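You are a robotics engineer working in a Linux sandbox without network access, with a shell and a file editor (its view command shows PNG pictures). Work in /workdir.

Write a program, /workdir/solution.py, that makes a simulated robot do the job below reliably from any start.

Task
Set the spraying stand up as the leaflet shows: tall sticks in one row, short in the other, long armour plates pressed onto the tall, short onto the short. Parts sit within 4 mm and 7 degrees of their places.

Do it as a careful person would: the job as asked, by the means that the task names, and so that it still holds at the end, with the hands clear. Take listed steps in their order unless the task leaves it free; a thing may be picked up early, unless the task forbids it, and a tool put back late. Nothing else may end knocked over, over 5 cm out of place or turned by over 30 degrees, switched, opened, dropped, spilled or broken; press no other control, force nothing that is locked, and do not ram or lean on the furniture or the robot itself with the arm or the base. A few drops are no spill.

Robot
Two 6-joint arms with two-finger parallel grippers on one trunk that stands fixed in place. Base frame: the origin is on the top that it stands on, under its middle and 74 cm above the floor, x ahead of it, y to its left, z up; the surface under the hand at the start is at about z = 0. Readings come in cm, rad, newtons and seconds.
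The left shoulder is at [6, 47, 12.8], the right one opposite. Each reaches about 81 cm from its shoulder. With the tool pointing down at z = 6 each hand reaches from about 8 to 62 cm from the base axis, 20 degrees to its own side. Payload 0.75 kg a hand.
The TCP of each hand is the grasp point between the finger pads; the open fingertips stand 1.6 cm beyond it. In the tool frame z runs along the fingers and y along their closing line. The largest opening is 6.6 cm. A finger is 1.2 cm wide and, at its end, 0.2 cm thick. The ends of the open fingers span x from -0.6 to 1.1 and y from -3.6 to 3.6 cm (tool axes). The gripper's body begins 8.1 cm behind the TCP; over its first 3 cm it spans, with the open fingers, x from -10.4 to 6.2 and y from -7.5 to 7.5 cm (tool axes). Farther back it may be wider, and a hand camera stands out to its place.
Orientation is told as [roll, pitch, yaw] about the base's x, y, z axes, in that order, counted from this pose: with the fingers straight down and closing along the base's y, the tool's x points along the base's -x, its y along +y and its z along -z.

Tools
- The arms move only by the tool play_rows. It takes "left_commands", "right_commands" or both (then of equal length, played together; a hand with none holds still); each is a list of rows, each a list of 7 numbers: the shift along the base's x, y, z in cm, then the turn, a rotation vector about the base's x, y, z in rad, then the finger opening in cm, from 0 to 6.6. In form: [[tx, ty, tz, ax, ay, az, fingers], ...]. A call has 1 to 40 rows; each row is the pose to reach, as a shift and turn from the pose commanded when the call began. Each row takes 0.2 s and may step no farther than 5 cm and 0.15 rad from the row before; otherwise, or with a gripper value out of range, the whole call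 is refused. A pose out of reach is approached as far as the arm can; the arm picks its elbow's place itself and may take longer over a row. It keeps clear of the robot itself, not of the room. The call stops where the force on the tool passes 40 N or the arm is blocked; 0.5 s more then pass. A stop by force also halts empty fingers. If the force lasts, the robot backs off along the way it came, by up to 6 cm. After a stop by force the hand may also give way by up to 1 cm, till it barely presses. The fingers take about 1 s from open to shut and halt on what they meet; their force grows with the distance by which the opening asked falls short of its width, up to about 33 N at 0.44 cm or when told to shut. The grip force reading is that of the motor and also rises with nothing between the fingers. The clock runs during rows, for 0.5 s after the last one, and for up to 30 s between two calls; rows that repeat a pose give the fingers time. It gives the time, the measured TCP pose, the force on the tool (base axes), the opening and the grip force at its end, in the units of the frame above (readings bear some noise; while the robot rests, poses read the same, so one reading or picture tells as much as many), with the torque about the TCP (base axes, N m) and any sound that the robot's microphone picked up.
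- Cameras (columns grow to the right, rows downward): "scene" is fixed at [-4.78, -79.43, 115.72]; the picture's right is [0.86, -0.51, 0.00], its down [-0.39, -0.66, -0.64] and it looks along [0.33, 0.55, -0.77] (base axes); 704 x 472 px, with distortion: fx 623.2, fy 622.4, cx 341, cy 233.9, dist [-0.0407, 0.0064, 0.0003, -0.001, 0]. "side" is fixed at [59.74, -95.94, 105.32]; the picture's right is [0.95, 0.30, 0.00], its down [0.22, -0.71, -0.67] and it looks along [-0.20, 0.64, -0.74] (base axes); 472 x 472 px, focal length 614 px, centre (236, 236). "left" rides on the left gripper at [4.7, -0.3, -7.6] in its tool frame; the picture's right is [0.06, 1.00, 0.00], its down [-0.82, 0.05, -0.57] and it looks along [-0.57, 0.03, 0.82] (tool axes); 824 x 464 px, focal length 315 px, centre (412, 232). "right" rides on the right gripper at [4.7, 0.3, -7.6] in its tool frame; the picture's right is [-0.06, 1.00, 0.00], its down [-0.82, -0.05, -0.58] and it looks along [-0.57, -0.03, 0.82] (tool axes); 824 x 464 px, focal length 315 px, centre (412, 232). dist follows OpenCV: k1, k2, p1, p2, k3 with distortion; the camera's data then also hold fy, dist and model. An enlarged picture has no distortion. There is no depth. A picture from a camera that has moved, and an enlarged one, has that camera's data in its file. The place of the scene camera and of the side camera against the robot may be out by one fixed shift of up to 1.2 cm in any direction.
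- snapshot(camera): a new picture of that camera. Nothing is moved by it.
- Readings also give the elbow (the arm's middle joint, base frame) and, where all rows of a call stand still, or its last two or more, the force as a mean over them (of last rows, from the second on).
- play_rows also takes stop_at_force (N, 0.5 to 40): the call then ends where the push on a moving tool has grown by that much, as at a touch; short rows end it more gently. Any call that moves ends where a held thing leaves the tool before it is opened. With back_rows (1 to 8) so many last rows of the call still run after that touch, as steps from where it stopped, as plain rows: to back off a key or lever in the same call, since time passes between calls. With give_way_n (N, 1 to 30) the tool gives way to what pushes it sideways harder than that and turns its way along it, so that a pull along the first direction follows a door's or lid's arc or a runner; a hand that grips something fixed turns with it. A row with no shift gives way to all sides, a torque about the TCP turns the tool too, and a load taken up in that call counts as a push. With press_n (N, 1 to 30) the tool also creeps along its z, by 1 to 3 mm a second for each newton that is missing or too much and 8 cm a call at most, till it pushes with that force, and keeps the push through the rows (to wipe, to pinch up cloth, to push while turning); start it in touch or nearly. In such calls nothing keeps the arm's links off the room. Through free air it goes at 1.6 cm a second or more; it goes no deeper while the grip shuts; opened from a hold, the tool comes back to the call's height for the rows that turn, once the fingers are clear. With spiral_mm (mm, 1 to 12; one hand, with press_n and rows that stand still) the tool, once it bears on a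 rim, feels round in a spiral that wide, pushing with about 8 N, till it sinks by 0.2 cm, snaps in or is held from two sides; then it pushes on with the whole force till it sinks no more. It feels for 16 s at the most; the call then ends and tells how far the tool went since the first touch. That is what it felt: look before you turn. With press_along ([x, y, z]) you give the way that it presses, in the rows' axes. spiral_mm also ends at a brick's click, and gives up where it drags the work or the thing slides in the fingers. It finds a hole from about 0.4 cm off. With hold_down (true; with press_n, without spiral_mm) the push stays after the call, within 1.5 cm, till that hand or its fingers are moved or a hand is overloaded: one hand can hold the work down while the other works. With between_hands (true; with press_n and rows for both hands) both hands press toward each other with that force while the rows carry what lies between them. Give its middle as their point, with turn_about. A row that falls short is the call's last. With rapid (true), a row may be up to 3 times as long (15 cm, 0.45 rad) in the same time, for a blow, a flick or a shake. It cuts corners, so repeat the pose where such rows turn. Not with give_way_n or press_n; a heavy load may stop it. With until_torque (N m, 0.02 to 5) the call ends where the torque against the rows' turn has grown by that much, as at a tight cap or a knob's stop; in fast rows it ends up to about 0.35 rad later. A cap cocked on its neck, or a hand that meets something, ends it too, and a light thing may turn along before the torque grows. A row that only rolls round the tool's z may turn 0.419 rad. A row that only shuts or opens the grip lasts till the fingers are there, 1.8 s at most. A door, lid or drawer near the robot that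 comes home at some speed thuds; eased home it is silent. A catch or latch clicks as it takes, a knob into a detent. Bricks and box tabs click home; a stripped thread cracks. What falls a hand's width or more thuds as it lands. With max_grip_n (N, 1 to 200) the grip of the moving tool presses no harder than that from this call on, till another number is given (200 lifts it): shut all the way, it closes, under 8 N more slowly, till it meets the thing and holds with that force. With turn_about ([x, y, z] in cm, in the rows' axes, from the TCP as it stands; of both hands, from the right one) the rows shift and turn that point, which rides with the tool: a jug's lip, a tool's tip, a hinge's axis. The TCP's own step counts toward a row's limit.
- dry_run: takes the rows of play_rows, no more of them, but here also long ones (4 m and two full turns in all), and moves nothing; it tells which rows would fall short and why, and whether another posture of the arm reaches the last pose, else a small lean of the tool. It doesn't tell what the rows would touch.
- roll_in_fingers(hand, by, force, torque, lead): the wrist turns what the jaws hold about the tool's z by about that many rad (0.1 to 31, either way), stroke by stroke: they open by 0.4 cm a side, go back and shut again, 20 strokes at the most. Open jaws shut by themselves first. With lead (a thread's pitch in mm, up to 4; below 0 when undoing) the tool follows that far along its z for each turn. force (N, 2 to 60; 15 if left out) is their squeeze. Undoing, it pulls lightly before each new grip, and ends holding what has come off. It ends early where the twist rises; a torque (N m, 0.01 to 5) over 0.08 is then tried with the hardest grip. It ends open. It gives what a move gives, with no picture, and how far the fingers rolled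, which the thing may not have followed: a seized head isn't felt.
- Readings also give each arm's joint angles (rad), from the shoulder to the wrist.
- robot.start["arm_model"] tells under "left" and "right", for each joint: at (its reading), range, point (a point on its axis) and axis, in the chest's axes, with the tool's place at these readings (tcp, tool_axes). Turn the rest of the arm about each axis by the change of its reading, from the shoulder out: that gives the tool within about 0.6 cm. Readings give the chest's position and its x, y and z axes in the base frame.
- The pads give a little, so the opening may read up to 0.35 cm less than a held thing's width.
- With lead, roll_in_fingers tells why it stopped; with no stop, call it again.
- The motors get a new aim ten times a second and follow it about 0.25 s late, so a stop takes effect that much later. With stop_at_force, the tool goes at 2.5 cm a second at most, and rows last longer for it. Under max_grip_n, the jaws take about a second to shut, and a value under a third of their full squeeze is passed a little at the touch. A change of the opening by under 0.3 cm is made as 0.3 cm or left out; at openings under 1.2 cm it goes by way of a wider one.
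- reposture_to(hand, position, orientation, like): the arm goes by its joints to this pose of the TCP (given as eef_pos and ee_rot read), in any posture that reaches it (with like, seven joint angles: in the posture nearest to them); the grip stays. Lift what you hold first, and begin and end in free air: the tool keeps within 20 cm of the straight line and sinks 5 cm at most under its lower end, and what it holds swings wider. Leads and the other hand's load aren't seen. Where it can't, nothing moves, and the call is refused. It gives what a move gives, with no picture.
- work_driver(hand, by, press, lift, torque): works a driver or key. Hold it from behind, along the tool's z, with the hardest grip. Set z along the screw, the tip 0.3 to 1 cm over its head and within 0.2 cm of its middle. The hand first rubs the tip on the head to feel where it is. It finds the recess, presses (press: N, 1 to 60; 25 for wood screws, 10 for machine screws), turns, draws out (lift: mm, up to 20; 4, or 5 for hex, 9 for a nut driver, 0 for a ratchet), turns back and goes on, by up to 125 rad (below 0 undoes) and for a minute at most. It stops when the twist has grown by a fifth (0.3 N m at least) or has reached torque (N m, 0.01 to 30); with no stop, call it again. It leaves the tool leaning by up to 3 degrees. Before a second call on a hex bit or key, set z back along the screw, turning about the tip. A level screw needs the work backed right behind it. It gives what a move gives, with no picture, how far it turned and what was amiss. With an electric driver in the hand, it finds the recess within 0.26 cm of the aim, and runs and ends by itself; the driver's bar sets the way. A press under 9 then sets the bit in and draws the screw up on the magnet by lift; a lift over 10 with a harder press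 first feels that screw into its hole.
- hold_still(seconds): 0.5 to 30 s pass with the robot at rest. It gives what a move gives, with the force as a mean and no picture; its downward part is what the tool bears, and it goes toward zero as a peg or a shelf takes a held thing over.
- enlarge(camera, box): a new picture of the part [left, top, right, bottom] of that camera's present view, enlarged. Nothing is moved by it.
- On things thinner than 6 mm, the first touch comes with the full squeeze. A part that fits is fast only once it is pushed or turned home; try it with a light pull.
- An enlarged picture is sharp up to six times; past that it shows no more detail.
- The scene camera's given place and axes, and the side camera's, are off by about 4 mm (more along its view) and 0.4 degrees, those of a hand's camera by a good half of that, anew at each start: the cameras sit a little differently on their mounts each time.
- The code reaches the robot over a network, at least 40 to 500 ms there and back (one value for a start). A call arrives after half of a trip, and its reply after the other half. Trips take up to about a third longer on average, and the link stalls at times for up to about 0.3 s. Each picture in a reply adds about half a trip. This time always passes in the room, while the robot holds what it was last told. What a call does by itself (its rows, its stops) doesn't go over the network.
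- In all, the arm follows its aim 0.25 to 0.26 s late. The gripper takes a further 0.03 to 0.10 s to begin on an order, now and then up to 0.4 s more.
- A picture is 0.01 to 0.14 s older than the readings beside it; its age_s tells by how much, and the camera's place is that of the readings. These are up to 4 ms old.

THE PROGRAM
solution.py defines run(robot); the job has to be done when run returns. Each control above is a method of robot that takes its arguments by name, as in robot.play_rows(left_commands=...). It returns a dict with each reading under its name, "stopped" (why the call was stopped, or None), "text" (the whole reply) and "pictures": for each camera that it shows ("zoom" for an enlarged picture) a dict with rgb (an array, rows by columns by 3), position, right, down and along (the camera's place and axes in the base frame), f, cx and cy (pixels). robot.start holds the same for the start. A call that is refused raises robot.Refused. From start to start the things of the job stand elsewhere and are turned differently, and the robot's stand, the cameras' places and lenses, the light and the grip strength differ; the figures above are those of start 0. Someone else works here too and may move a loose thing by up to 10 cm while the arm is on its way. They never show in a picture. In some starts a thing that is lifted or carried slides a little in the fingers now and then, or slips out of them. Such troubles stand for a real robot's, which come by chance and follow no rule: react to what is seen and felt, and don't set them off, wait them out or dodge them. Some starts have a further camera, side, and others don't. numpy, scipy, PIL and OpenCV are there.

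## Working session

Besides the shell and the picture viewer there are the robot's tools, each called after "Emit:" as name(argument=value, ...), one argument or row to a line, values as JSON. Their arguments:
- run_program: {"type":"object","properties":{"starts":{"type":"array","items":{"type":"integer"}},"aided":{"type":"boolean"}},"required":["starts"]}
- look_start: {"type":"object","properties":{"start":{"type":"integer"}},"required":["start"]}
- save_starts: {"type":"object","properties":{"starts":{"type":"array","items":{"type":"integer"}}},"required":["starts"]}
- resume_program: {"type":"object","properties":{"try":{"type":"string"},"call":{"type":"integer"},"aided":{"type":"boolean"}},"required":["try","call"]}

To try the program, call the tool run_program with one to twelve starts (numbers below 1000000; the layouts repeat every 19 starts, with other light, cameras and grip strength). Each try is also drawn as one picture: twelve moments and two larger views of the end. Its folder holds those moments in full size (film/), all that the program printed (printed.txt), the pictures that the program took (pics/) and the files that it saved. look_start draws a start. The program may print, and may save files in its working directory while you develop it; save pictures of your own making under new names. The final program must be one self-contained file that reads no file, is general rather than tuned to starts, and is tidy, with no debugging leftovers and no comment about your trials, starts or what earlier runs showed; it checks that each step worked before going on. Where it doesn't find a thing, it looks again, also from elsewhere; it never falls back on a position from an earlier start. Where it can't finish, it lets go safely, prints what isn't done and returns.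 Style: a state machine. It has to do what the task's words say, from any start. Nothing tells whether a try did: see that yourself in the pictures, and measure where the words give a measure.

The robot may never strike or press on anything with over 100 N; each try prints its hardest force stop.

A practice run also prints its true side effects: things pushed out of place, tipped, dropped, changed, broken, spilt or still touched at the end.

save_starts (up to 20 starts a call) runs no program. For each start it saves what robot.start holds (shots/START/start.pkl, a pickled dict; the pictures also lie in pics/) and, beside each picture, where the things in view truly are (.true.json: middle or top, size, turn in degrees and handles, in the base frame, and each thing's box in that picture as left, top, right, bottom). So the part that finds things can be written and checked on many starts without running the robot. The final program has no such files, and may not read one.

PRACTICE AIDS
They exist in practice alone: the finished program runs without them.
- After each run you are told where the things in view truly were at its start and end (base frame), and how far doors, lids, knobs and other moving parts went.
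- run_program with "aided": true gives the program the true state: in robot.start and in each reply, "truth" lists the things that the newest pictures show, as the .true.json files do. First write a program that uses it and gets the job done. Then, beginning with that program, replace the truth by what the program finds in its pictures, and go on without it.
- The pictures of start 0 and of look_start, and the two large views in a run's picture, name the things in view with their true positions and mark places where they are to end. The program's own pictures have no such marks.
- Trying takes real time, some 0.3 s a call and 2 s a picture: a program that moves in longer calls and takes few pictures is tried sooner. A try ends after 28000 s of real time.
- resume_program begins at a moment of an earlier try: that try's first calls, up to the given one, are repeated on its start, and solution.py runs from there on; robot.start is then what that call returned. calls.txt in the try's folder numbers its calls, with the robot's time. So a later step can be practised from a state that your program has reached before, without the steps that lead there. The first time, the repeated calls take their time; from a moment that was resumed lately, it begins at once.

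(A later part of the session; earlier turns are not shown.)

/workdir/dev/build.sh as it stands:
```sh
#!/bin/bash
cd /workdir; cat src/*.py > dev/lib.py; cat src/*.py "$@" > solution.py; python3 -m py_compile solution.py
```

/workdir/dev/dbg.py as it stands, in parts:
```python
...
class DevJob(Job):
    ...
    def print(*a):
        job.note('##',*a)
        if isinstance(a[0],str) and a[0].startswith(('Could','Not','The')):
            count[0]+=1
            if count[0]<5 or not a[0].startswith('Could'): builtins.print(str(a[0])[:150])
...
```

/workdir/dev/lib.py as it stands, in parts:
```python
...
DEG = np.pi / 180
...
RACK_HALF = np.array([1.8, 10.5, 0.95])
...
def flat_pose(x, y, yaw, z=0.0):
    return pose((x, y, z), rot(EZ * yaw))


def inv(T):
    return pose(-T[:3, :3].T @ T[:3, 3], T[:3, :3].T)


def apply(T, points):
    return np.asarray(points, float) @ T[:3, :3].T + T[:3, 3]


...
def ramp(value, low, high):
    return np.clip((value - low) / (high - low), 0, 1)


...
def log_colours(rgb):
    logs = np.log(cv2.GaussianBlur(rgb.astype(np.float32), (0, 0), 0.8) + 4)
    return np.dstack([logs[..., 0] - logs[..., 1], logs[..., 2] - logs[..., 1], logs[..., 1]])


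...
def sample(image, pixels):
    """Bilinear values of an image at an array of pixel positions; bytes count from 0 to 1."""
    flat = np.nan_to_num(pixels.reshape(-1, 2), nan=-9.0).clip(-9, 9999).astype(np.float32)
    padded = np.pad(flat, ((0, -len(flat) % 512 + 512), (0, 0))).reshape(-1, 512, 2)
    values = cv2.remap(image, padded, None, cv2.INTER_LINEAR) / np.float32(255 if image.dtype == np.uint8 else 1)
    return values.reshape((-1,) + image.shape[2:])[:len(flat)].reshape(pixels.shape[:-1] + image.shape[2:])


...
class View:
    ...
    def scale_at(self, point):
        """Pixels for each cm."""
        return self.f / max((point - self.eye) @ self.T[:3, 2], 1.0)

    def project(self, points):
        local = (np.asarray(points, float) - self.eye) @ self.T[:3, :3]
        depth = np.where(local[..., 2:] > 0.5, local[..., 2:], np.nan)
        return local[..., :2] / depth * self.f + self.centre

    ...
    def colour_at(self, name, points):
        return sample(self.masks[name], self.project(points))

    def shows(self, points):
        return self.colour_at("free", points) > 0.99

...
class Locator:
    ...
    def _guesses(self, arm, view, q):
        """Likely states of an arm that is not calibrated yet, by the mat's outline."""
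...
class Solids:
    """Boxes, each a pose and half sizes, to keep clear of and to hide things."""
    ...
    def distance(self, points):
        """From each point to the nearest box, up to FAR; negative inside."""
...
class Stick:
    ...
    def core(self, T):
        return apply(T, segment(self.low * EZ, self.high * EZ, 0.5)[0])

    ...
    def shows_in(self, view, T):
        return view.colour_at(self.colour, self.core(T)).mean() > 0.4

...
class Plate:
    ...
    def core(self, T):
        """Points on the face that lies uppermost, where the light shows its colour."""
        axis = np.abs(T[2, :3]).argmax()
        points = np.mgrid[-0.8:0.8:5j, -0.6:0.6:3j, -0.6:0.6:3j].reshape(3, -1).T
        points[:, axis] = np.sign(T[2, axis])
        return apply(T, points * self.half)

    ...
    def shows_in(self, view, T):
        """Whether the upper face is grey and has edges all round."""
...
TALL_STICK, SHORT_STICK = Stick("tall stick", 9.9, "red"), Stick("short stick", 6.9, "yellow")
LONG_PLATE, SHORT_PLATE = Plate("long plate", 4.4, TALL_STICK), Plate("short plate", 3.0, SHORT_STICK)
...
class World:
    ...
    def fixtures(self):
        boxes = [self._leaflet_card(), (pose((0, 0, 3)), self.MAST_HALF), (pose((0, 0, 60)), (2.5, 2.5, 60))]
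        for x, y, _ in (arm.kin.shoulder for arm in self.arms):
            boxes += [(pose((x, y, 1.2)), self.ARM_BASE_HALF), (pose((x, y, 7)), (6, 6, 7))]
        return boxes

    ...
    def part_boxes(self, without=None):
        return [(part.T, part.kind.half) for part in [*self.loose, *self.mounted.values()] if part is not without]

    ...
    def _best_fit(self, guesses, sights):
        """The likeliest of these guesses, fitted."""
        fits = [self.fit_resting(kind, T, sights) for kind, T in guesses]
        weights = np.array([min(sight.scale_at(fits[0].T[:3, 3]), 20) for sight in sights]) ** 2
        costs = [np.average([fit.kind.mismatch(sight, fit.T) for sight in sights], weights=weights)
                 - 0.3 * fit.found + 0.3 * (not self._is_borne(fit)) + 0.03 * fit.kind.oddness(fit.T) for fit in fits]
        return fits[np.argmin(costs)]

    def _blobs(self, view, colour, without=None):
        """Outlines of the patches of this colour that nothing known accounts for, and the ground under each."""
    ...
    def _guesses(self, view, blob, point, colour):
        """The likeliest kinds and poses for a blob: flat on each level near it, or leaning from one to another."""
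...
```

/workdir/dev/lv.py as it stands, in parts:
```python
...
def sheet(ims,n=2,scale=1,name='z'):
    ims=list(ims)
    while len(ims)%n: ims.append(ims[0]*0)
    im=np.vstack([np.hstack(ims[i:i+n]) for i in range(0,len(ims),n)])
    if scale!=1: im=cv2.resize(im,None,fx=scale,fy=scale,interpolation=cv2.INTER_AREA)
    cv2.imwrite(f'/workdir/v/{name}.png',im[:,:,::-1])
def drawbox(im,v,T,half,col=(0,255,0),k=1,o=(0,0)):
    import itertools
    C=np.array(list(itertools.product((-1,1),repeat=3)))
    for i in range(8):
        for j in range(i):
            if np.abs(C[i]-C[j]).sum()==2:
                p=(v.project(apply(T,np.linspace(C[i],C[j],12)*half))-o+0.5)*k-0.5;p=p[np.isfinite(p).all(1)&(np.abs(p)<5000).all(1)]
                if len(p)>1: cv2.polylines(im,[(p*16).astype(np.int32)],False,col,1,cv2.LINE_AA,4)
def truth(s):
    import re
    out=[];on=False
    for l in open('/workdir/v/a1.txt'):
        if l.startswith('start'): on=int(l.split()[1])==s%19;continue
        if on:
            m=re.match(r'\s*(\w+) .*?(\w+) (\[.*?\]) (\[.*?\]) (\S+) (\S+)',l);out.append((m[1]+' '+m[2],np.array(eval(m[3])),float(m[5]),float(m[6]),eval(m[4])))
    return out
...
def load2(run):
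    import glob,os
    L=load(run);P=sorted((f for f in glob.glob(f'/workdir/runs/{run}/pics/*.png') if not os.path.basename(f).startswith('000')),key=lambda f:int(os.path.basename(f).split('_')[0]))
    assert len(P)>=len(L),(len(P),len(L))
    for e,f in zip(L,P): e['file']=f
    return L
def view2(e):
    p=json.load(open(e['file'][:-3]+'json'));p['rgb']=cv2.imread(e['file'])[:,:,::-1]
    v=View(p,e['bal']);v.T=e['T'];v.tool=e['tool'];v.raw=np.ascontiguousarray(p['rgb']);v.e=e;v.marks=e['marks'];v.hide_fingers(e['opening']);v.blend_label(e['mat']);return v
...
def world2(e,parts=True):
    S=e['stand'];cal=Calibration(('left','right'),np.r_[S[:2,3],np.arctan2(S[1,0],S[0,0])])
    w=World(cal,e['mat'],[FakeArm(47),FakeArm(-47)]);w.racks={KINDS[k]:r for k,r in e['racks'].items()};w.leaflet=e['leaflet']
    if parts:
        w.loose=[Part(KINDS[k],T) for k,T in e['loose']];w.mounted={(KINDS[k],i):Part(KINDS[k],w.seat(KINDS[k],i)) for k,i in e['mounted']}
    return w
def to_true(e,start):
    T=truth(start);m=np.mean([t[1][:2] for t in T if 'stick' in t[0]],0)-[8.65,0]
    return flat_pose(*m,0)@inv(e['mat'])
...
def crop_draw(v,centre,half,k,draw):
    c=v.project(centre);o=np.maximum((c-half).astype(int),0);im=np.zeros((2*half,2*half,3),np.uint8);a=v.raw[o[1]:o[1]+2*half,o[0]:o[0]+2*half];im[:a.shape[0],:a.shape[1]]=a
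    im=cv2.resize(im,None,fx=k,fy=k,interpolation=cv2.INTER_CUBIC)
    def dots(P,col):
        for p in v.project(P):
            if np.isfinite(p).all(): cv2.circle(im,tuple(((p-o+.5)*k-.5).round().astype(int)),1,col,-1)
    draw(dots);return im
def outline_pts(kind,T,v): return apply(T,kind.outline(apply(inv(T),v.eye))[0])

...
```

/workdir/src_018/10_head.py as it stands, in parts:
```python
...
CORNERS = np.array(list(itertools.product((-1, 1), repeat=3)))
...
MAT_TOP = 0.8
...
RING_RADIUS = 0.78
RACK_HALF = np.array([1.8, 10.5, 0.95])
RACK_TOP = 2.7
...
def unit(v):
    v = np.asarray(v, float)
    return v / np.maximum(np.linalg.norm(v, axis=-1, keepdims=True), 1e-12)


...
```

```bash
cd /workdir/dev; cat e1.py; cat > h1.py <<'E'
# why is a true plate not added? h1.py run x y lo hi
from lv import *
run=sys.argv[1];st=int(run.split('start')[1]);L=load2(run);xy=np.array(list(map(float,sys.argv[2:4])));ims=[]
for i in range(int(sys.argv[4]),int(sys.argv[5])):
    e=L[i];v=view2(e);w=world2(e if e['racks'] else L[12]);A=inv(to_true(e,st))
    tr=[t for t in e['truth'] or [] if 'plate' in t['name'] and np.linalg.norm(np.array(t.get('middle',t.get('top')))[:2]-xy)<2.5]
    P=apply(A,np.r_[xy,1.4]);px=v.project(P)
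    if not v.shows(P[None])[0] : continue
    w.loose=[p for p in w.loose if np.linalg.norm(p.centre-P)>2]
    bl=[(b,p) for b,p in w._blobs(v,'grey') if np.linalg.norm(p[:2]-P[:2])<3]
    s=f'{i} sc {v.scale_at(P):.0f} blobs {len(bl)}';fit=None
    for b,p in bl:
        g=w._guesses(v,b,p,'grey');s+=f' guesses {len(g)}'
        if g:
            sight=w.sight(v,p,3.0);fit=w._best_fit(g,[sight]);apart=Solids(w.part_boxes()+w.fixtures()).distance(fit.kind.core(fit.T)).min()
            s+=f' {fit.kind.name} {fit.T[:3,3]} up{fit.T[2,:3]} seen {fit.seen:.2f} found {fit.found:.2f} shows {fit.kind.shows_in(sight,fit.T)} col {sight.colour_at("grey",fit.kind.core(fit.T)).mean():.2f} apart {apart:.1f}'
    print(s)
    im=crop_draw(v,P,50,3,lambda d:fit and d(outline_pts(fit.kind,fit.T,v),(255,0,255)));raw=v.raw;v.raw=np.dstack([v.masks['grey']]*3);m=crop_draw(v,P,50,3,lambda d:0)
    ims+=[cv2.putText(im,str(i),(5,25),0,0.9,(255,0,255),2),m]
sheet(ims[:24],6,0.8)
E
python h1.py 018_start22 22.7 22.3 0 27; cp ../v/z.png ../v/z1.png; python h1.py 018_start22 44.5 -14.9 0 27
```

```text
from lv import *
import multiprocessing as mp,collections
# fresh detection of plates in single views vs truth
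RUNS=[('016_start2',2),('016_start5',5),('016_start9',9),('016_start3',3),('016_start1',1),('016_start6',6),('015_start0',0)]
def one(a):
    run,st,i,e=a;v=view2(e);w=world2(e);W=to_true(e,st);out=[]
    w.loose=[p for p in w.loose if isinstance(p.kind,Stick)]
    T=[t for t in (e['truth'] or []) if 'plate' in t['name'] and t['centre'][2]<5]
    w._cover=lambda v:None;w.scan(v);got=[p for p in w.loose if isinstance(p.kind,Plate)];used=set()
    for t in T:
        c=apply(inv(W),t['centre']);sc=v.scale_at(c)
        near=[p for p in got if np.linalg.norm(p.centre-c)<1.2]
        s=w.sight(v,c,3.0);vis=s is not None and s.shows(c+CORNERS*[1.6,1.6,.6]).mean()>.99
        if near:
            p=near[0];used.add(p);tilt=np.degrees(np.arccos(p.T[2,2]));yaw=np.degrees(np.arctan2(p.T[1,0],p.T[0,0]))
            r='kind' if p.kind.name!=tname(t) else 'att' if abs(tilt-t['tilt'])>15 else 'pose' if abs((yaw-t['yaw']+90)%180-90)>6 or np.linalg.norm(p.centre-c)>.5 else 'ok'
            if r=='ok' and t['tilt']==90: r='ok+' if np.sin(np.arctan2(p.T[1,2],p.T[0,2])-np.radians(t['yaw']))>0 else 'ok-'
            out.append((run,i,r,sc,t['tilt'],tuple(t['centre']),p.kind.name,p.T))
        elif vis and sc>6: out.append((run,i,'miss',sc,t['tilt'],tuple(t['centre']),tname(t),pose(c)))
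    for p in got:
        if p not in used and not any(np.linalg.norm(apply(W,p.centre)-t[1])<1.2 for t in truth(st)): out.append((run,i,'phantom',v.scale_at(p.centre),-1,tuple(p.centre.round(1)),p.kind.name,p.T))
    return out
def show(rows,name='z',n=6):
    ims=[];C={}
    for run,i,r,sc,tilt,c,k,T in rows:
        C.setdefault(run,None);C[run]=C[run] or load2(run);v=view2(C[run][i]);h=int(max(3.6*sc,25))
        im=cv2.resize(crop_draw(v,T[:3,3],h,max(1,round(110/h)),lambda d:d(outline_pts(KINDS[k],T,v),(0,255,0)) if r!='miss' else None),(220,220))
        cv2.putText(im,f'{run[-2:]} {i} {r} s{sc:.0f} t{tilt} {k[0]}',(2,12),0,0.42,(255,0,255),1,cv2.LINE_AA);ims.append(im)
    sheet(ims,n,name=name)
if __name__=='__main__':
    jobs=[]
    for run,st in RUNS:
        L=load2(run);jobs+=[(run,st,i,e) for i,e in enumerate(L) if e['marks'] and not e['hold'] and i>=12 and e['truth'] is not None]
    with mp.Pool(2) as P: R=sum(P.map(one,jobs,8),[])
    pickle.dump(R,open('/workdir/v/e1.pkl','wb'))
    for lo,hi in((6,9),(9,14),(14,99)):
        for name,f in(('flat',lambda t:t==0),('tilt',lambda t:0<t<60),('side',lambda t:t>=60),('ph',lambda t:t<0)):
            print(lo,hi,name,dict(collections.Counter(r[2][:2] if r[2][:2]=='ok' else r[2] for r in R if lo<=r[3]<hi and f(r[4]))))
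    S=collections.defaultdict(collections.Counter)
    for r in R:
        if r[2] in('ok+','ok-'): S[r[0][-2:],r[5]][r[2]]+=1
    print({k:(v['ok+'],v['ok-']) for k,v in S.items()})Traceback (most recent call last):
  File "/workdir/dev/h1.py", line 6, in <module>
    tr=[t for t in e['truth'] or [] if 'plate' in t['name'] and np.linalg.norm(np.array(t.get('middle',t.get('top')))[:2]-xy)<2.5]
                                                                               ~~~~~~~~~~~~~~~~~~~~~~~~~~~~~~~~~~~~~~^^^^
IndexError: too many indices for array: array is 0-dimensional, but 1 were indexed
Traceback (most recent call last):
  File "/workdir/dev/h1.py", line 6, in <module>
    tr=[t for t in e['truth'] or [] if 'plate' in t['name'] and np.linalg.norm(np.array(t.get('middle',t.get('top')))[:2]-xy)<2.5]
                                                                               ~~~~~~~~~~~~~~~~~~~~~~~~~~~~~~~~~~~~~~^^^^
IndexError: too many indices for array: array is 0-dimensional, but 1 were indexed
```

```bash
cd /workdir/dev; sed -i '/tr=\[t for/d' h1.py; python h1.py 018_start22 22.7 22.3 0 27; cp ../v/z.png ../v/z1.png; python h1.py 018_start22 44.5 -14.9 0 27
```

```text
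0 sc 8 blobs 1 guesses 8 short plate [23.6  22.02  1.7 ] up[-0.  1.  0.] seen 0.67 found 0.72 shows True col 1.00 apart 7.0
1 sc 12 blobs 1 guesses 8 short plate [23.47 21.78  1.45] up[-0.    0.01  1.  ] seen 1.00 found 0.64 shows True col 0.78 apart 7.0
2 sc 12 blobs 1 guesses 16 long plate [23.05 22.46  1.45] up[ 0. -0.  1.] seen 1.00 found 0.60 shows True col 1.00 apart 7.0
6 sc 5 blobs 0
13 sc 12 blobs 1 guesses 16 long plate [23.05 22.81  1.14] up[-0.06 -0.95 -0.3 ] seen 0.80 found 0.75 shows True col 0.79 apart 7.0
16 sc 8 blobs 1 guesses 16 long plate [23.05 22.26  1.45] up[0. 0. 1.] seen 1.00 found 0.74 shows True col 1.00 apart 7.0
0 sc 6 blobs 0
3 sc 7 blobs 0
4 sc 7 blobs 0
6 sc 8 blobs 1 guesses 26 short plate [ 43.72 -18.06   4.2 ] up[-1.  0.  0.] seen 0.15 found 0.88 shows True col 0.98 apart 0.2
7 sc 9 blobs 1 guesses 22 long plate [ 44.72 -15.08   2.05] up[-0.38 -0.1   0.92] seen 0.74 found 0.91 shows True col 1.00 apart 2.1
9 sc 12 blobs 1 guesses 30 short plate [ 44.57 -15.42   3.35] up[-0.  0.  1.] seen 0.57 found 0.83 shows True col 1.00 apart 1.7
10 sc 10 blobs 1 guesses 20 short plate [ 45.38 -14.52   2.01] up[-0.34  0.09 -0.93] seen 0.85 found 0.79 shows False col 0.74 apart 2.8
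13 sc 12 blobs 1 guesses 26 short plate [ 44.97 -14.65   1.45] up[0. 0. 1.] seen 0.84 found 0.52 shows True col 1.00 apart 2.7
15 sc 14 blobs 1 guesses 30 short plate [ 46.45 -17.71   4.2 ] up[-1. -0. -0.] seen 0.57 found 0.59 shows True col 1.00 apart 0.7
21 sc 8 blobs 1 guesses 32 long plate [ 37.72 -10.44   5.4 ] up[ 1.  0. -0.] seen 0.65 found 0.26 shows True col 0.67 apart 7.0
24 sc 17 blobs 1 guesses 32 long plate [ 41.93 -15.46   1.91] up[ 0.07  0.98 -0.21] seen 0.77 found 0.43 shows False col 0.59 apart 2.6
```

View /workdir/v/z1.png

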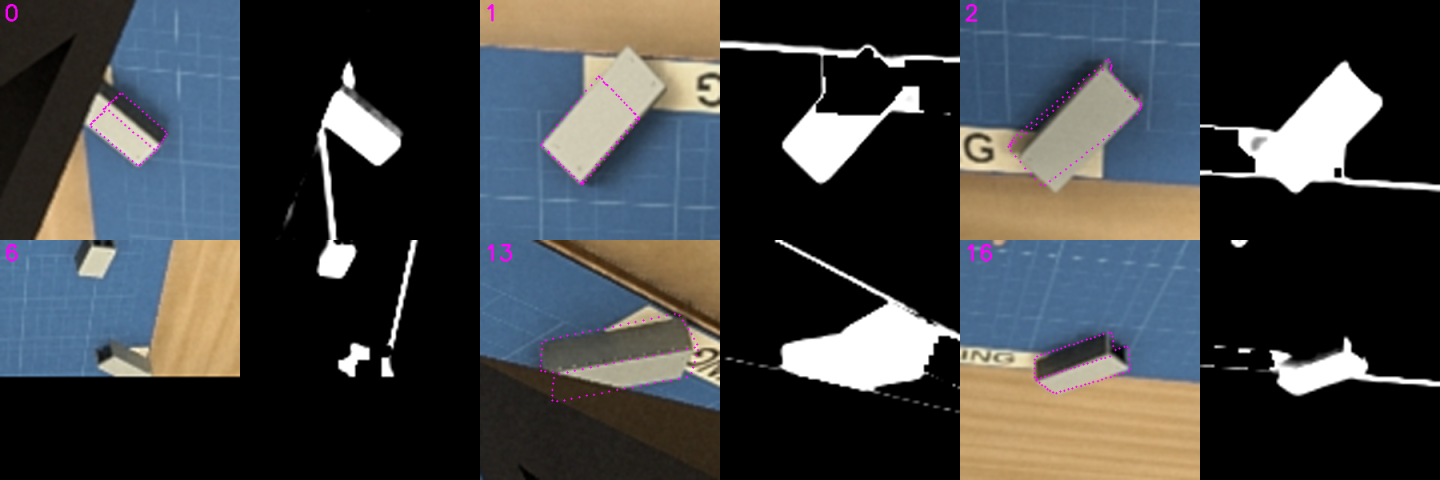

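View /workdir/v/z.png

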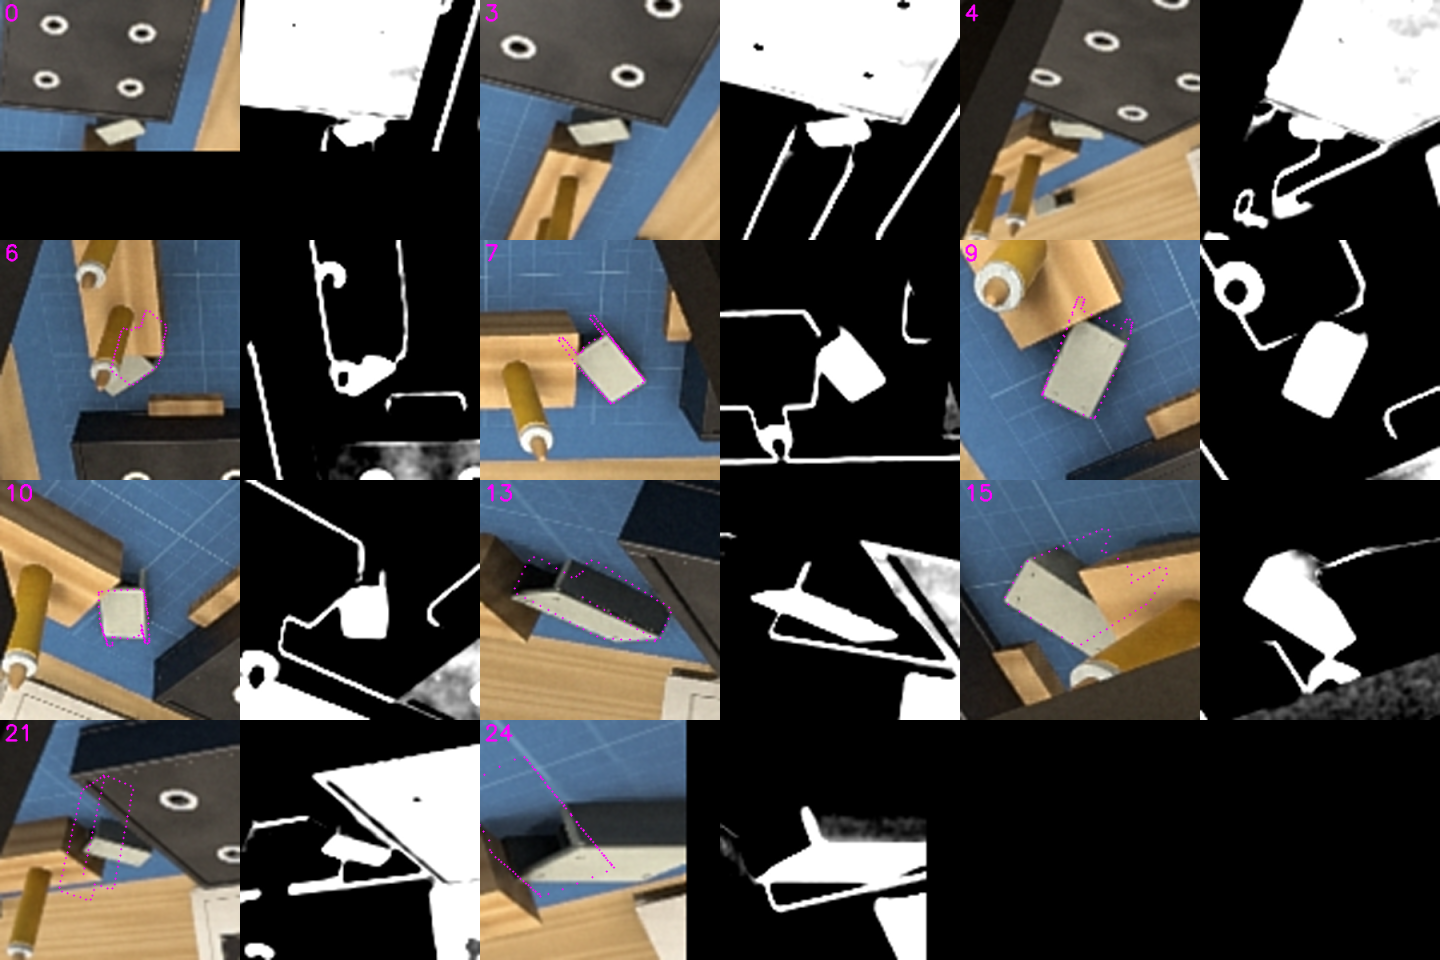

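```bash
cd /workdir/dev; python - <<'E'
from lv import *
for t in truth(22):
    if 'plate' in t[0]: print(t)
L=load2('018_start22')
for i in (7,9,13,90,160,170):
    if i<len(L): print(i,[ (t['name'],t['centre'],t['yaw'],t['tilt']) for t in L[i]['truth'] if 'plate' in t['name'] and t['centre'][2]<5], L[i]['mat'][:2,3])
print({k:v[:3,3] for k,v in L[20]['racks'].items()})
# all odd plates in all layouts
for s in range(19):
    T=truth(s);m=np.mean([t[1][:2] for t in T if 'stick' in t[0]],0)-[8.65,0]
    print(s,m.round(1),[(t[0][0],(t[1]-[*m,0]).round(1).tolist(),t[3]) for t in T if 'plate' in t[0] and (t[3]>1 or abs(t[1][2]-1.45)>.1 or (t[1][0]-m[0]<-11 and t[1][1]-m[1]>19))])
E
```

```text
('long plate', array([22.7, 22.3,  1.5]), 138.0, 0.0, [4.4, 1.8, 1.3])
('long plate', array([27. ,  1.4,  1.5]), 35.0, 0.0, [4.4, 1.8, 1.3])
('long plate', array([31.6, 37.7,  1.5]), 63.0, 0.0, [4.4, 1.8, 1.3])
('long plate', array([48.3, 16. ,  1.5]), 71.0, 0.0, [4.4, 1.8, 1.3])
('short plate', array([ 24. , -25.1,   1.5]), -17.0, 0.0, [3.0, 1.8, 1.3])
('short plate', array([26.1,  8.8,  1.5]), 76.0, 0.0, [3.0, 1.8, 1.3])
('short plate', array([ 44.5, -14.8,   1.5]), -143.0, 0.0, [3.0, 1.8, 1.3])
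('short plate', array([ 51.5, -30.3,   1. ]), -89.0, 29.0, [3.0, 1.8, 1.3])
7 [('long bent armour plate', [48.3, 16.0, 1.5], 71.0, 0), ('long bent armour plate', [31.6, 37.7, 1.5], 63.0, 0), ('long bent armour plate', [22.7, 22.3, 1.5], 138.0, 0), ('long bent armour plate', [27.0, 1.4, 1.5], 35.0, 0), ('short bent armour plate', [44.5, -14.9, 1.5], -143.0, 0), ('short bent armour plate', [51.5, -30.4, 1.0], -89.0, 29), ('short bent armour plate', [26.1, 8.8, 1.5], 76.0, 0), ('short bent armour plate', [24.0, -25.1, 1.5], -17.0, 0)] [36.  0.]
9 [('long bent armour plate', [48.3, 16.0, 1.5], 71.0, 0), ('long bent armour plate', [31.6, 37.7, 1.5], 63.0, 0), ('long bent armour plate', [22.7, 22.3, 1.5], 138.0, 0), ('long bent armour plate', [27.0, 1.4, 1.5], 35.0, 0), ('short bent armour plate', [44.5, -14.9, 1.5], -143.0, 0), ('short bent armour plate', [51.5, -30.4, 1.0], -89.0, 29), ('short bent armour plate', [26.1, 8.8, 1.5], 76.0, 0), ('short bent armour plate', [24.0, -25.1, 1.5], -17.0, 0)] [36.  0.]
13 [('long bent armour plate', [48.3, 16.0, 1.5], 71.0, 0), ('long bent armour plate', [31.6, 37.7, 1.5], 63.0, 0), ('long bent armour plate', [22.7, 22.3, 1.5], 138.0, 0), ('long bent armour plate', [27.0, 1.4, 1.5], 35.0, 0), ('short bent armour plate', [44.5, -14.9, 1.5], -143.0, 0), ('short bent armour plate', [51.5, -30.4, 1.0], -89.0, 29), ('short bent armour plate', [26.1, 8.8, 1.5], 76.0, 0), ('short bent armour plate', [24.0, -25.1, 1.5], -17.0, 0)] [36.  0.]
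90 [('long bent armour plate', [22.7, 22.3, 1.5], 138.0, 0), ('short bent armour plate', [44.5, -14.9, 1.5], -143.0, 0), ('short bent armour plate', [51.5, -30.4, 1.0], -90.0, 28), ('short bent armour plate', [26.1, 8.8, 1.5], 76.0, 0), ('short bent armour plate', [24.0, -25.1, 1.5], -17.0, 0)] [36.  0.]
160 [('short bent armour plate', [44.5, -14.9, 1.5], -143.0, 0)] [36.  0.]
170 [('short bent armour plate', [44.5, -14.9, 1.5], -143.0, 0)] [36.  0.]
{'tall stick': array([44.37, 26.66,  1.75]), 'short stick': array([ 44.82, -26.44,   1.75])}
0 [ 35.4 -10. ] [('l', [-19.8, 3.0, 0.7], 0.0), ('l', [13.2, 41.5, 1.0], 30.0)]
1 [35.4 -5. ] [('l', [-16.4, -10.4, 1.1], 12.0)]
2 [35.4 -5. ] [('l', [7.1, 41.6, 1.0], 26.0), ('s', [-18.2, -27.3, 0.7], 0.0), ('s', [16.5, -40.4, 0.7], 0.0)]
3 [35.4  0. ] [('l', [-12.7, 22.3, 1.5], 0.0), ('s', [16.2, -30.3, 1.0], 29.0)]
4 [35.4 -5. ] []
5 [30.4  0. ] [('l', [16.6, 17.8, 0.9], 90.0), ('l', [16.8, 38.3, 0.9], 90.0)]
6 [30.4  0. ] [('s', [-16.2, -23.9, 0.7], 0.0)]
7 [35.4  0. ] [('l', [17.4, 27.8, 0.9], 90.0), ('s', [7.4, -40.7, 1.2], 20.0)]
8 [35.4 -5. ] []
9 [30.4  0. ] [('s', [-16.7, -30.7, 0.9], 90.0), ('s', [13.8, -41.5, 0.7], 0.0), ('s', [16.6, -1.7, 0.9], 90.0)]
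10 [35.4  0. ] [('l', [-11.9, 34.3, 1.5], 0.0), ('l', [16.8, 38.3, 1.0], 30.0)]
11 [35.4  0. ] [('l', [-16.2, -1.1, 1.2], 13.0), ('l', [-12.2, 23.8, 1.5], 0.0), ('l', [16.4, 37.8, 1.2], 13.0), ('s', [-16.2, -7.3, 0.9], 90.0)]
12 [30.4  0. ] [('l', [-21.8, 14.0, 0.7], 0.0), ('l', [-15.8, -3.3, 1.2], 15.0), ('l', [16.2, 41.2, 0.7], 0.0)]
13 [30.4  0. ] [('l', [-11.9, 19.4, 1.5], 0.0)]
14 [35.4  0. ] [('s', [-20.7, -22.1, 0.7], 0.0)]
15 [35.4 -5. ] [('l', [-20.5, 16.4, 0.7], 0.0), ('s', [-21.0, 0.5, 0.7], 0.0), ('s', [-18.2, -25.2, 0.7], 0.0)]
16 [35.4 -5. ] [('l', [-17.2, -9.3, 0.7], 0.0), ('s', [-15.4, -29.3, 1.3], 25.0)]
17 [ 35.4 -10. ] [('s', [-15.8, -6.3, 1.1], 19.0)]
18 [35.4  0. ] [('l', [-22.0, 5.8, 0.7], 0.0), ('l', [-20.8, -4.9, 0.7], 0.0), ('s', [-15.5, -27.7, 1.3], 22.0)]
```

```bash
cd /workdir/dev; python - <<'E'
from lv import *
L=load2('018_start22');ims=[]
print([(t['name'],t['centre'],t.get('size'),t['yaw']) for t in L[7]['truth'] if 'plate' not in t['name']])
for i in (7,9,10,13,15,24):
    e=L[i];v=view2(e);w=world2(L[20]);P=np.array([44.5,-14.9,1.45]);T=flat_pose(44.5,-14.9,37*DEG,1.45)
    c=v.project(P);o=np.maximum((c-55).astype(int),0);im=np.zeros((110,110,3),np.uint8);a=v.raw[o[1]:o[1]+110,o[0]:o[0]+110];im[:a.shape[0],:a.shape[1]]=a
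    im=cv2.resize(im,None,fx=4,fy=4,interpolation=cv2.INTER_CUBIC)
    drawbox(im,v,w.racks[SHORT_STICK],RACK_HALF,(0,255,0),4,o);drawbox(im,v,T,SHORT_PLATE.half,(255,0,255),4,o);ims.append(im)
sheet(ims,3)
E
```

```text
[('tall painting stick', [44.0, 19.0, 6.1], [1.2, 1.2, 9.9], -90.0), ('tall painting stick', [44.0, 24.0, 6.1], [1.2, 1.2, 9.9], -90.0), ('tall painting stick', [44.0, 29.0, 6.1], [1.2, 1.2, 9.9], -90.0), ('tall painting stick', [44.0, 34.0, 6.1], [1.2, 1.2, 9.9], -90.0), ('short painting stick', [44.0, -19.0, 4.6], [1.2, 1.2, 6.9], -90.0), ('short painting stick', [44.0, -24.0, 4.6], [1.2, 1.2, 6.9], -90.0), ('short painting stick', [44.0, -29.0, 4.6], [1.2, 1.2, 6.9], -90.0), ('short painting stick', [44.0, -34.0, 4.6], [1.2, 1.2, 6.9], -90.0)]
```

View /workdir/v/z.png

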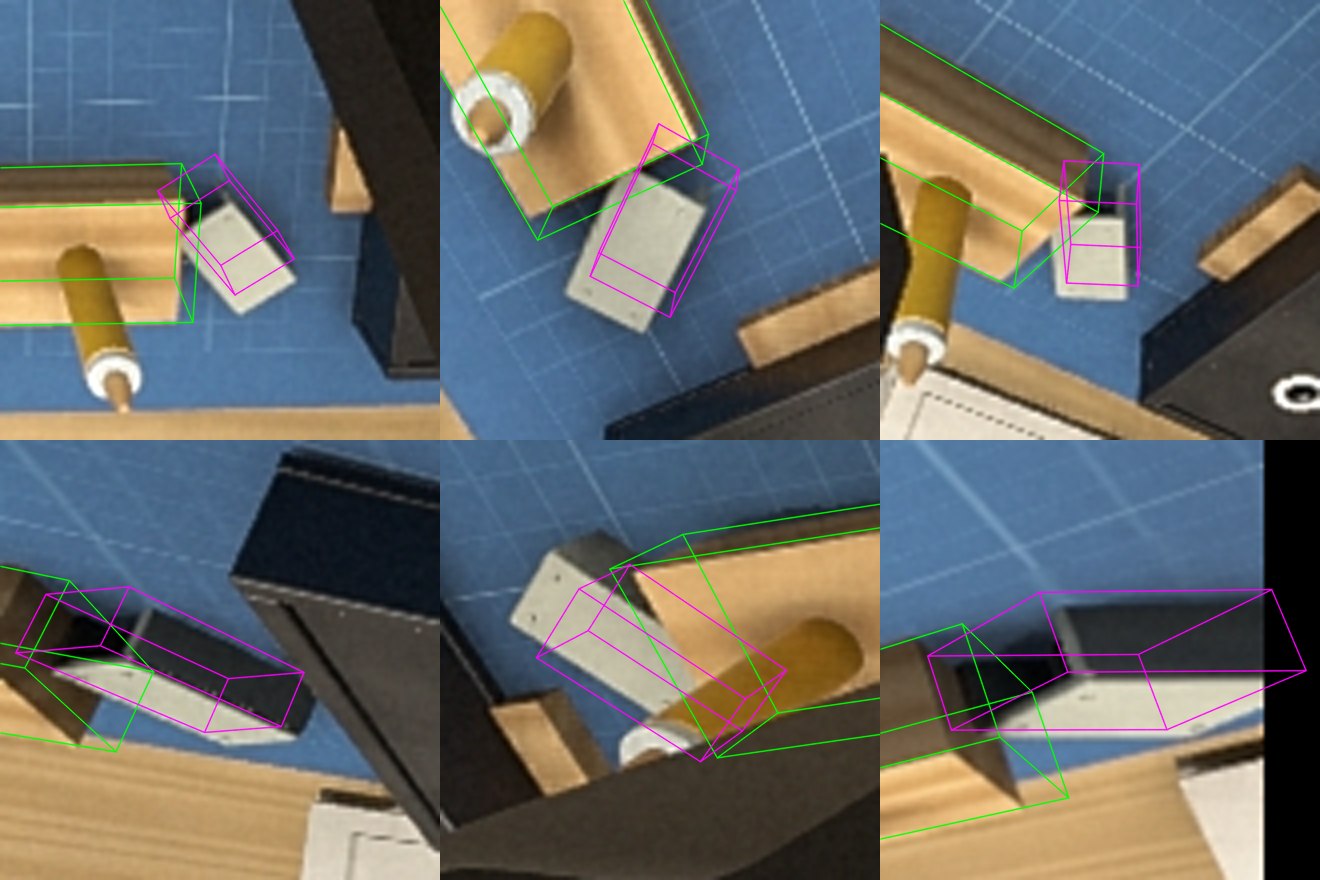

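```bash
cd /workdir/dev; sed -i 's/RACK_HALF = np.array(\[1.8, 10.5, 0.95\])/RACK_HALF = np.array([1.8, 10.0, 0.95])/' ../src/10_head.py; ./build.sh >/dev/null; python - <<'E'
from lv import *
ims=[]
for run in ('018_start22','018_start27','018_start30'):
  L=load2(run);w=world2(L[20])
  for k,r in w.racks.items():
    for end in (-1,1):
      P=apply(r,(0,end*9.5,0.5));best=None
      for i in range(12):
        e=L[i];v=view2(e)
        if v.shows(P+CORNERS*2).all():
            sc=v.scale_at(P)*abs(unit(P-v.eye)[2])**2
            if not best or sc>best[0]: best=(sc,v)
      if not best: continue
      v=best[1];c=v.project(P);o=np.maximum((c-45).astype(int),0);im=np.zeros((90,90,3),np.uint8);a=v.raw[o[1]:o[1]+90,o[0]:o[0]+90];im[:a.shape[0],:a.shape[1]]=a
      im=cv2.resize(im,None,fx=4,fy=4,interpolation=cv2.INTER_CUBIC);drawbox(im,v,r,RACK_HALF,(0,255,0),4,o);ims.append(im)
sheet(ims,4)
# colours
for run in ('018_start22','018_start29','018_start30','016_start3','018_start21','018_start27'):
  L=load2(run);st=int(run.split('start')[1])
  for i,e in enumerate(L[:60]):
    if e['hold'] or not e['marks'] or not e['truth']: continue
    v=view2(e);lg=log_colours(v.raw)-e['bal'];A=inv(to_true(e,st))
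    P=apply(e['mat'],[(x,y,MAT_TOP) for x in np.linspace(-14.8,-13.5,5) for y in np.linspace(22,37,40)]);ok=v.shows(P)
    if ok.mean()<.5 or v.scale_at(P.mean(0))<7: continue
    s=sample(lg,v.project(P[ok]));s=s[s[:,2]>np.percentile(s[:,2],60)];out=f'{run} {i} label {np.median(s,0)}'
    for t in e['truth']:
        c=apply(A,t['centre'])
        if 'plate' in t['name'] and c[2]<2 and t['tilt']==0 and np.linalg.norm(c-apply(e['mat'],(-14,30,1)))<16 and v.shows(c+CORNERS*[1,1,.6]).all():
            out+=f' plate {np.median(sample(lg,v.project(c+CORNERS*[.4,.4,0]+[0,0,.6])),0)}'
    print(out)
E
```

```text
018_start22 1 label [ 0.03 -0.08  0.74] plate [-0.    0.01  0.71]
018_start22 2 label [ 0.05 -0.09  0.72] plate [-0.01  0.    0.48]
018_start22 13 label [ 0.03 -0.07  0.61]
018_start22 16 label [ 0.02 -0.06  0.75] plate [-0.   -0.    0.65]
018_start29 1 label [-0.01  0.11  0.68] plate [-0.01  0.01  0.62]
018_start29 2 label [-0.01  0.09  0.68] plate [-0.01  0.    0.6 ]
018_start30 1 label [ 0.04 -0.09  0.85] plate [-0.01  0.01  0.74]
018_start30 2 label [ 0.05 -0.09  0.79] plate [-0.01  0.    0.55]
018_start30 14 label [ 0.01 -0.06  0.86] plate [-0.01  0.01  0.73]
018_start30 15 label [ 0.04 -0.08  0.79] plate [-0.01  0.01  0.65]
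018_start30 18 label [ 0.06 -0.07  0.59] plate [-0.   -0.01  0.46]
016_start3 1 label [ 0.07 -0.1   0.88] plate [ 0.01 -0.    0.8 ]
016_start3 2 label [ 0.07 -0.1   0.8 ] plate [ 0.   -0.02  0.57]
016_start3 55 label [ 0.06 -0.08  0.75] plate [-0.   -0.01  0.66]
016_start3 56 label [ 0.06 -0.08  0.67] plate [-0.   -0.01  0.58]
018_start21 1 label [ 0.05 -0.1   0.84] plate [-0.01 -0.01  0.49] plate [-0.01  0.02  0.73]
018_start21 2 label [ 0.05 -0.1   0.78] plate [-0.   -0.02  0.48] plate [-0.    0.01  0.78]
018_start21 44 label [ 0.05 -0.1   0.71] plate [-0.01 -0.01  0.46]
018_start21 50 label [ 0.06 -0.1   0.54] plate [ 0.   -0.04 -0.06]
018_start21 51 label [ 0.06 -0.1   0.59] plate [ 0.01 -0.05 -0.22]
018_start27 1 label [-0.01 -0.02  0.78]
018_start27 2 label [ 0.03 -0.09  0.73]
018_start27 14 label [ 0.07 -0.11  0.55]
018_start27 21 label [ 0.08 -0.12  0.54]
018_start27 22 label [ 0.07 -0.11  0.58]
```

View /workdir/v/z.png

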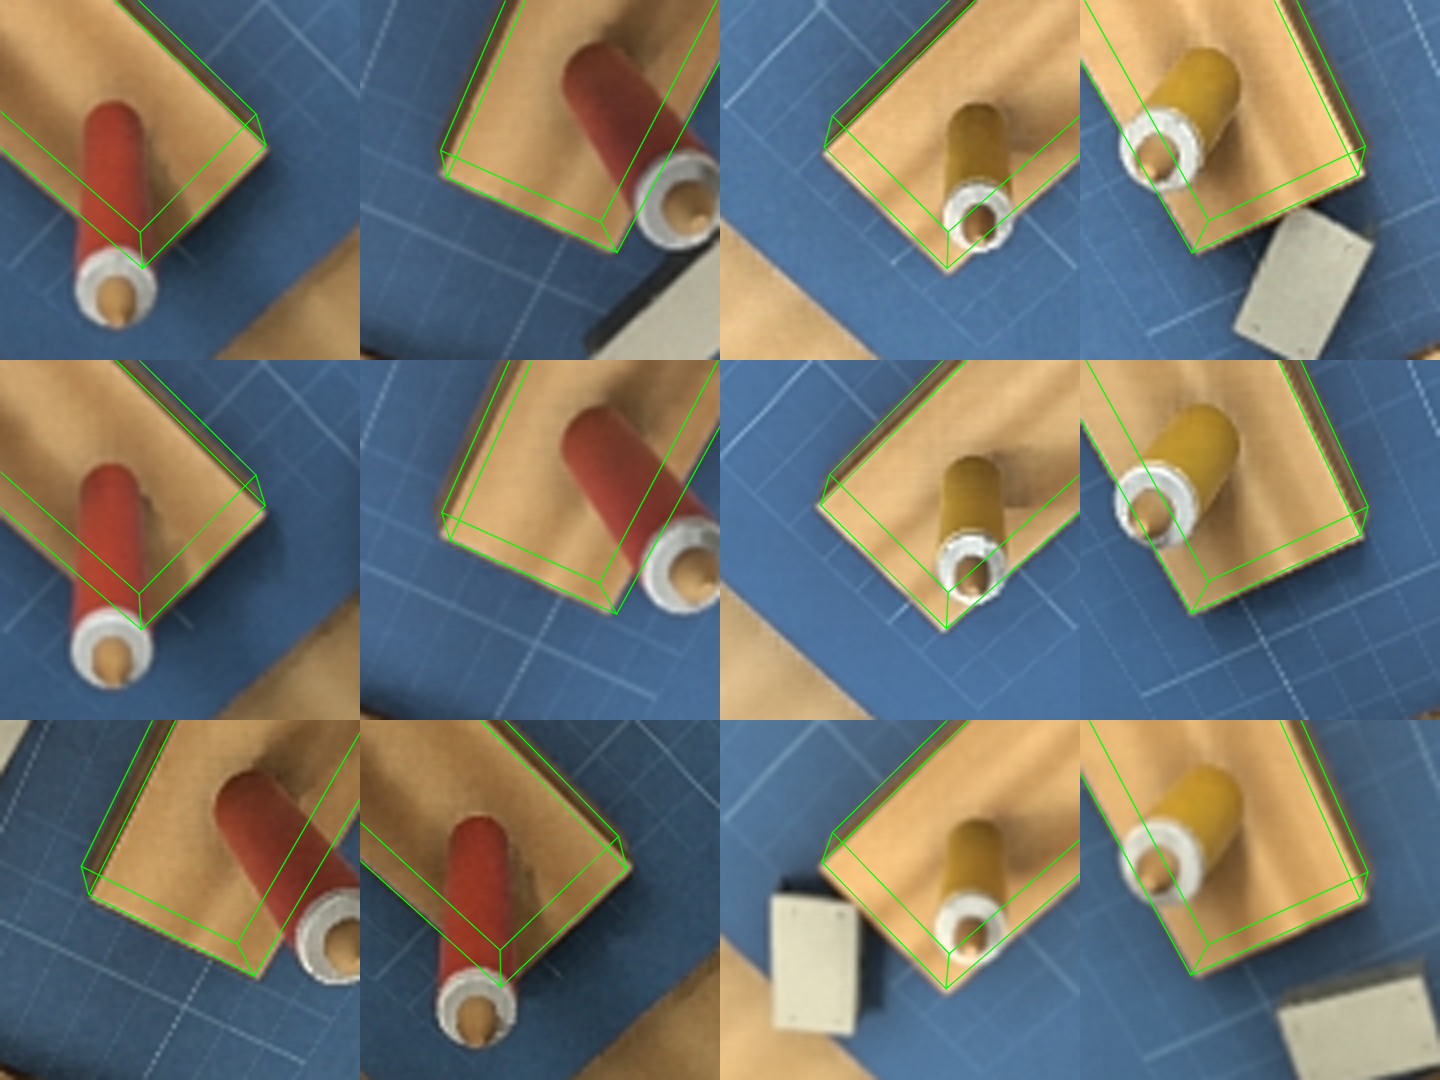

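```bash
cd /workdir/dev; python - <<'E'
from lv import *
ims=[]
for run,I in (('018_start22',(1,2,13)),('018_start29',(1,2)),('018_start30',(1,2,15)),('018_start27',(1,)),('016_start3',(1,55)),('018_start21',(1,))):
  L=load2(run)
  for i in I:
    e=L[i];v=view2(e);lg=log_colours(v.raw)-e['bal'];P=apply(e['mat'],(-14,34 if '29' in run else 24,1));raw=v.raw
    a=crop_draw(v,P,50,2,lambda d:0)
    v.raw=np.dstack([(ramp(lg[...,0]-lg[...,1],0,0.14)*255).astype(np.uint8),(ramp(raw.max(2),235,255)*255).astype(np.uint8),0*raw[...,0]]);ims+=[a,crop_draw(v,P,50,2,lambda d:0)]
    Q=apply(e['mat'],[(x,y,MAT_TOP) for x in np.linspace(-14.8,-13.5,5) for y in np.linspace(22,37,40)]);Q=Q[v.shows(Q)];print(run,i,np.percentile(sample(raw,v.project(Q))*255,75,0))
sheet(ims,6)
E
```

```text
018_start22 1 [226.   211.   178.25]
018_start22 2 [222. 206. 166.]
018_start22 13 [222. 211. 179.]
018_start29 1 [255. 255. 254.]
018_start29 2 [255. 255. 249.]
018_start30 1 [248. 229. 183.]
018_start30 2 [237. 216. 166.]
018_start30 15 [233.5 216.  172. ]
018_start27 1 [255. 255. 223.]
016_start3 1 [179. 163. 133.]
016_start3 55 [211.   199.   168.25]
018_start21 1 [219. 205. 164.]
```

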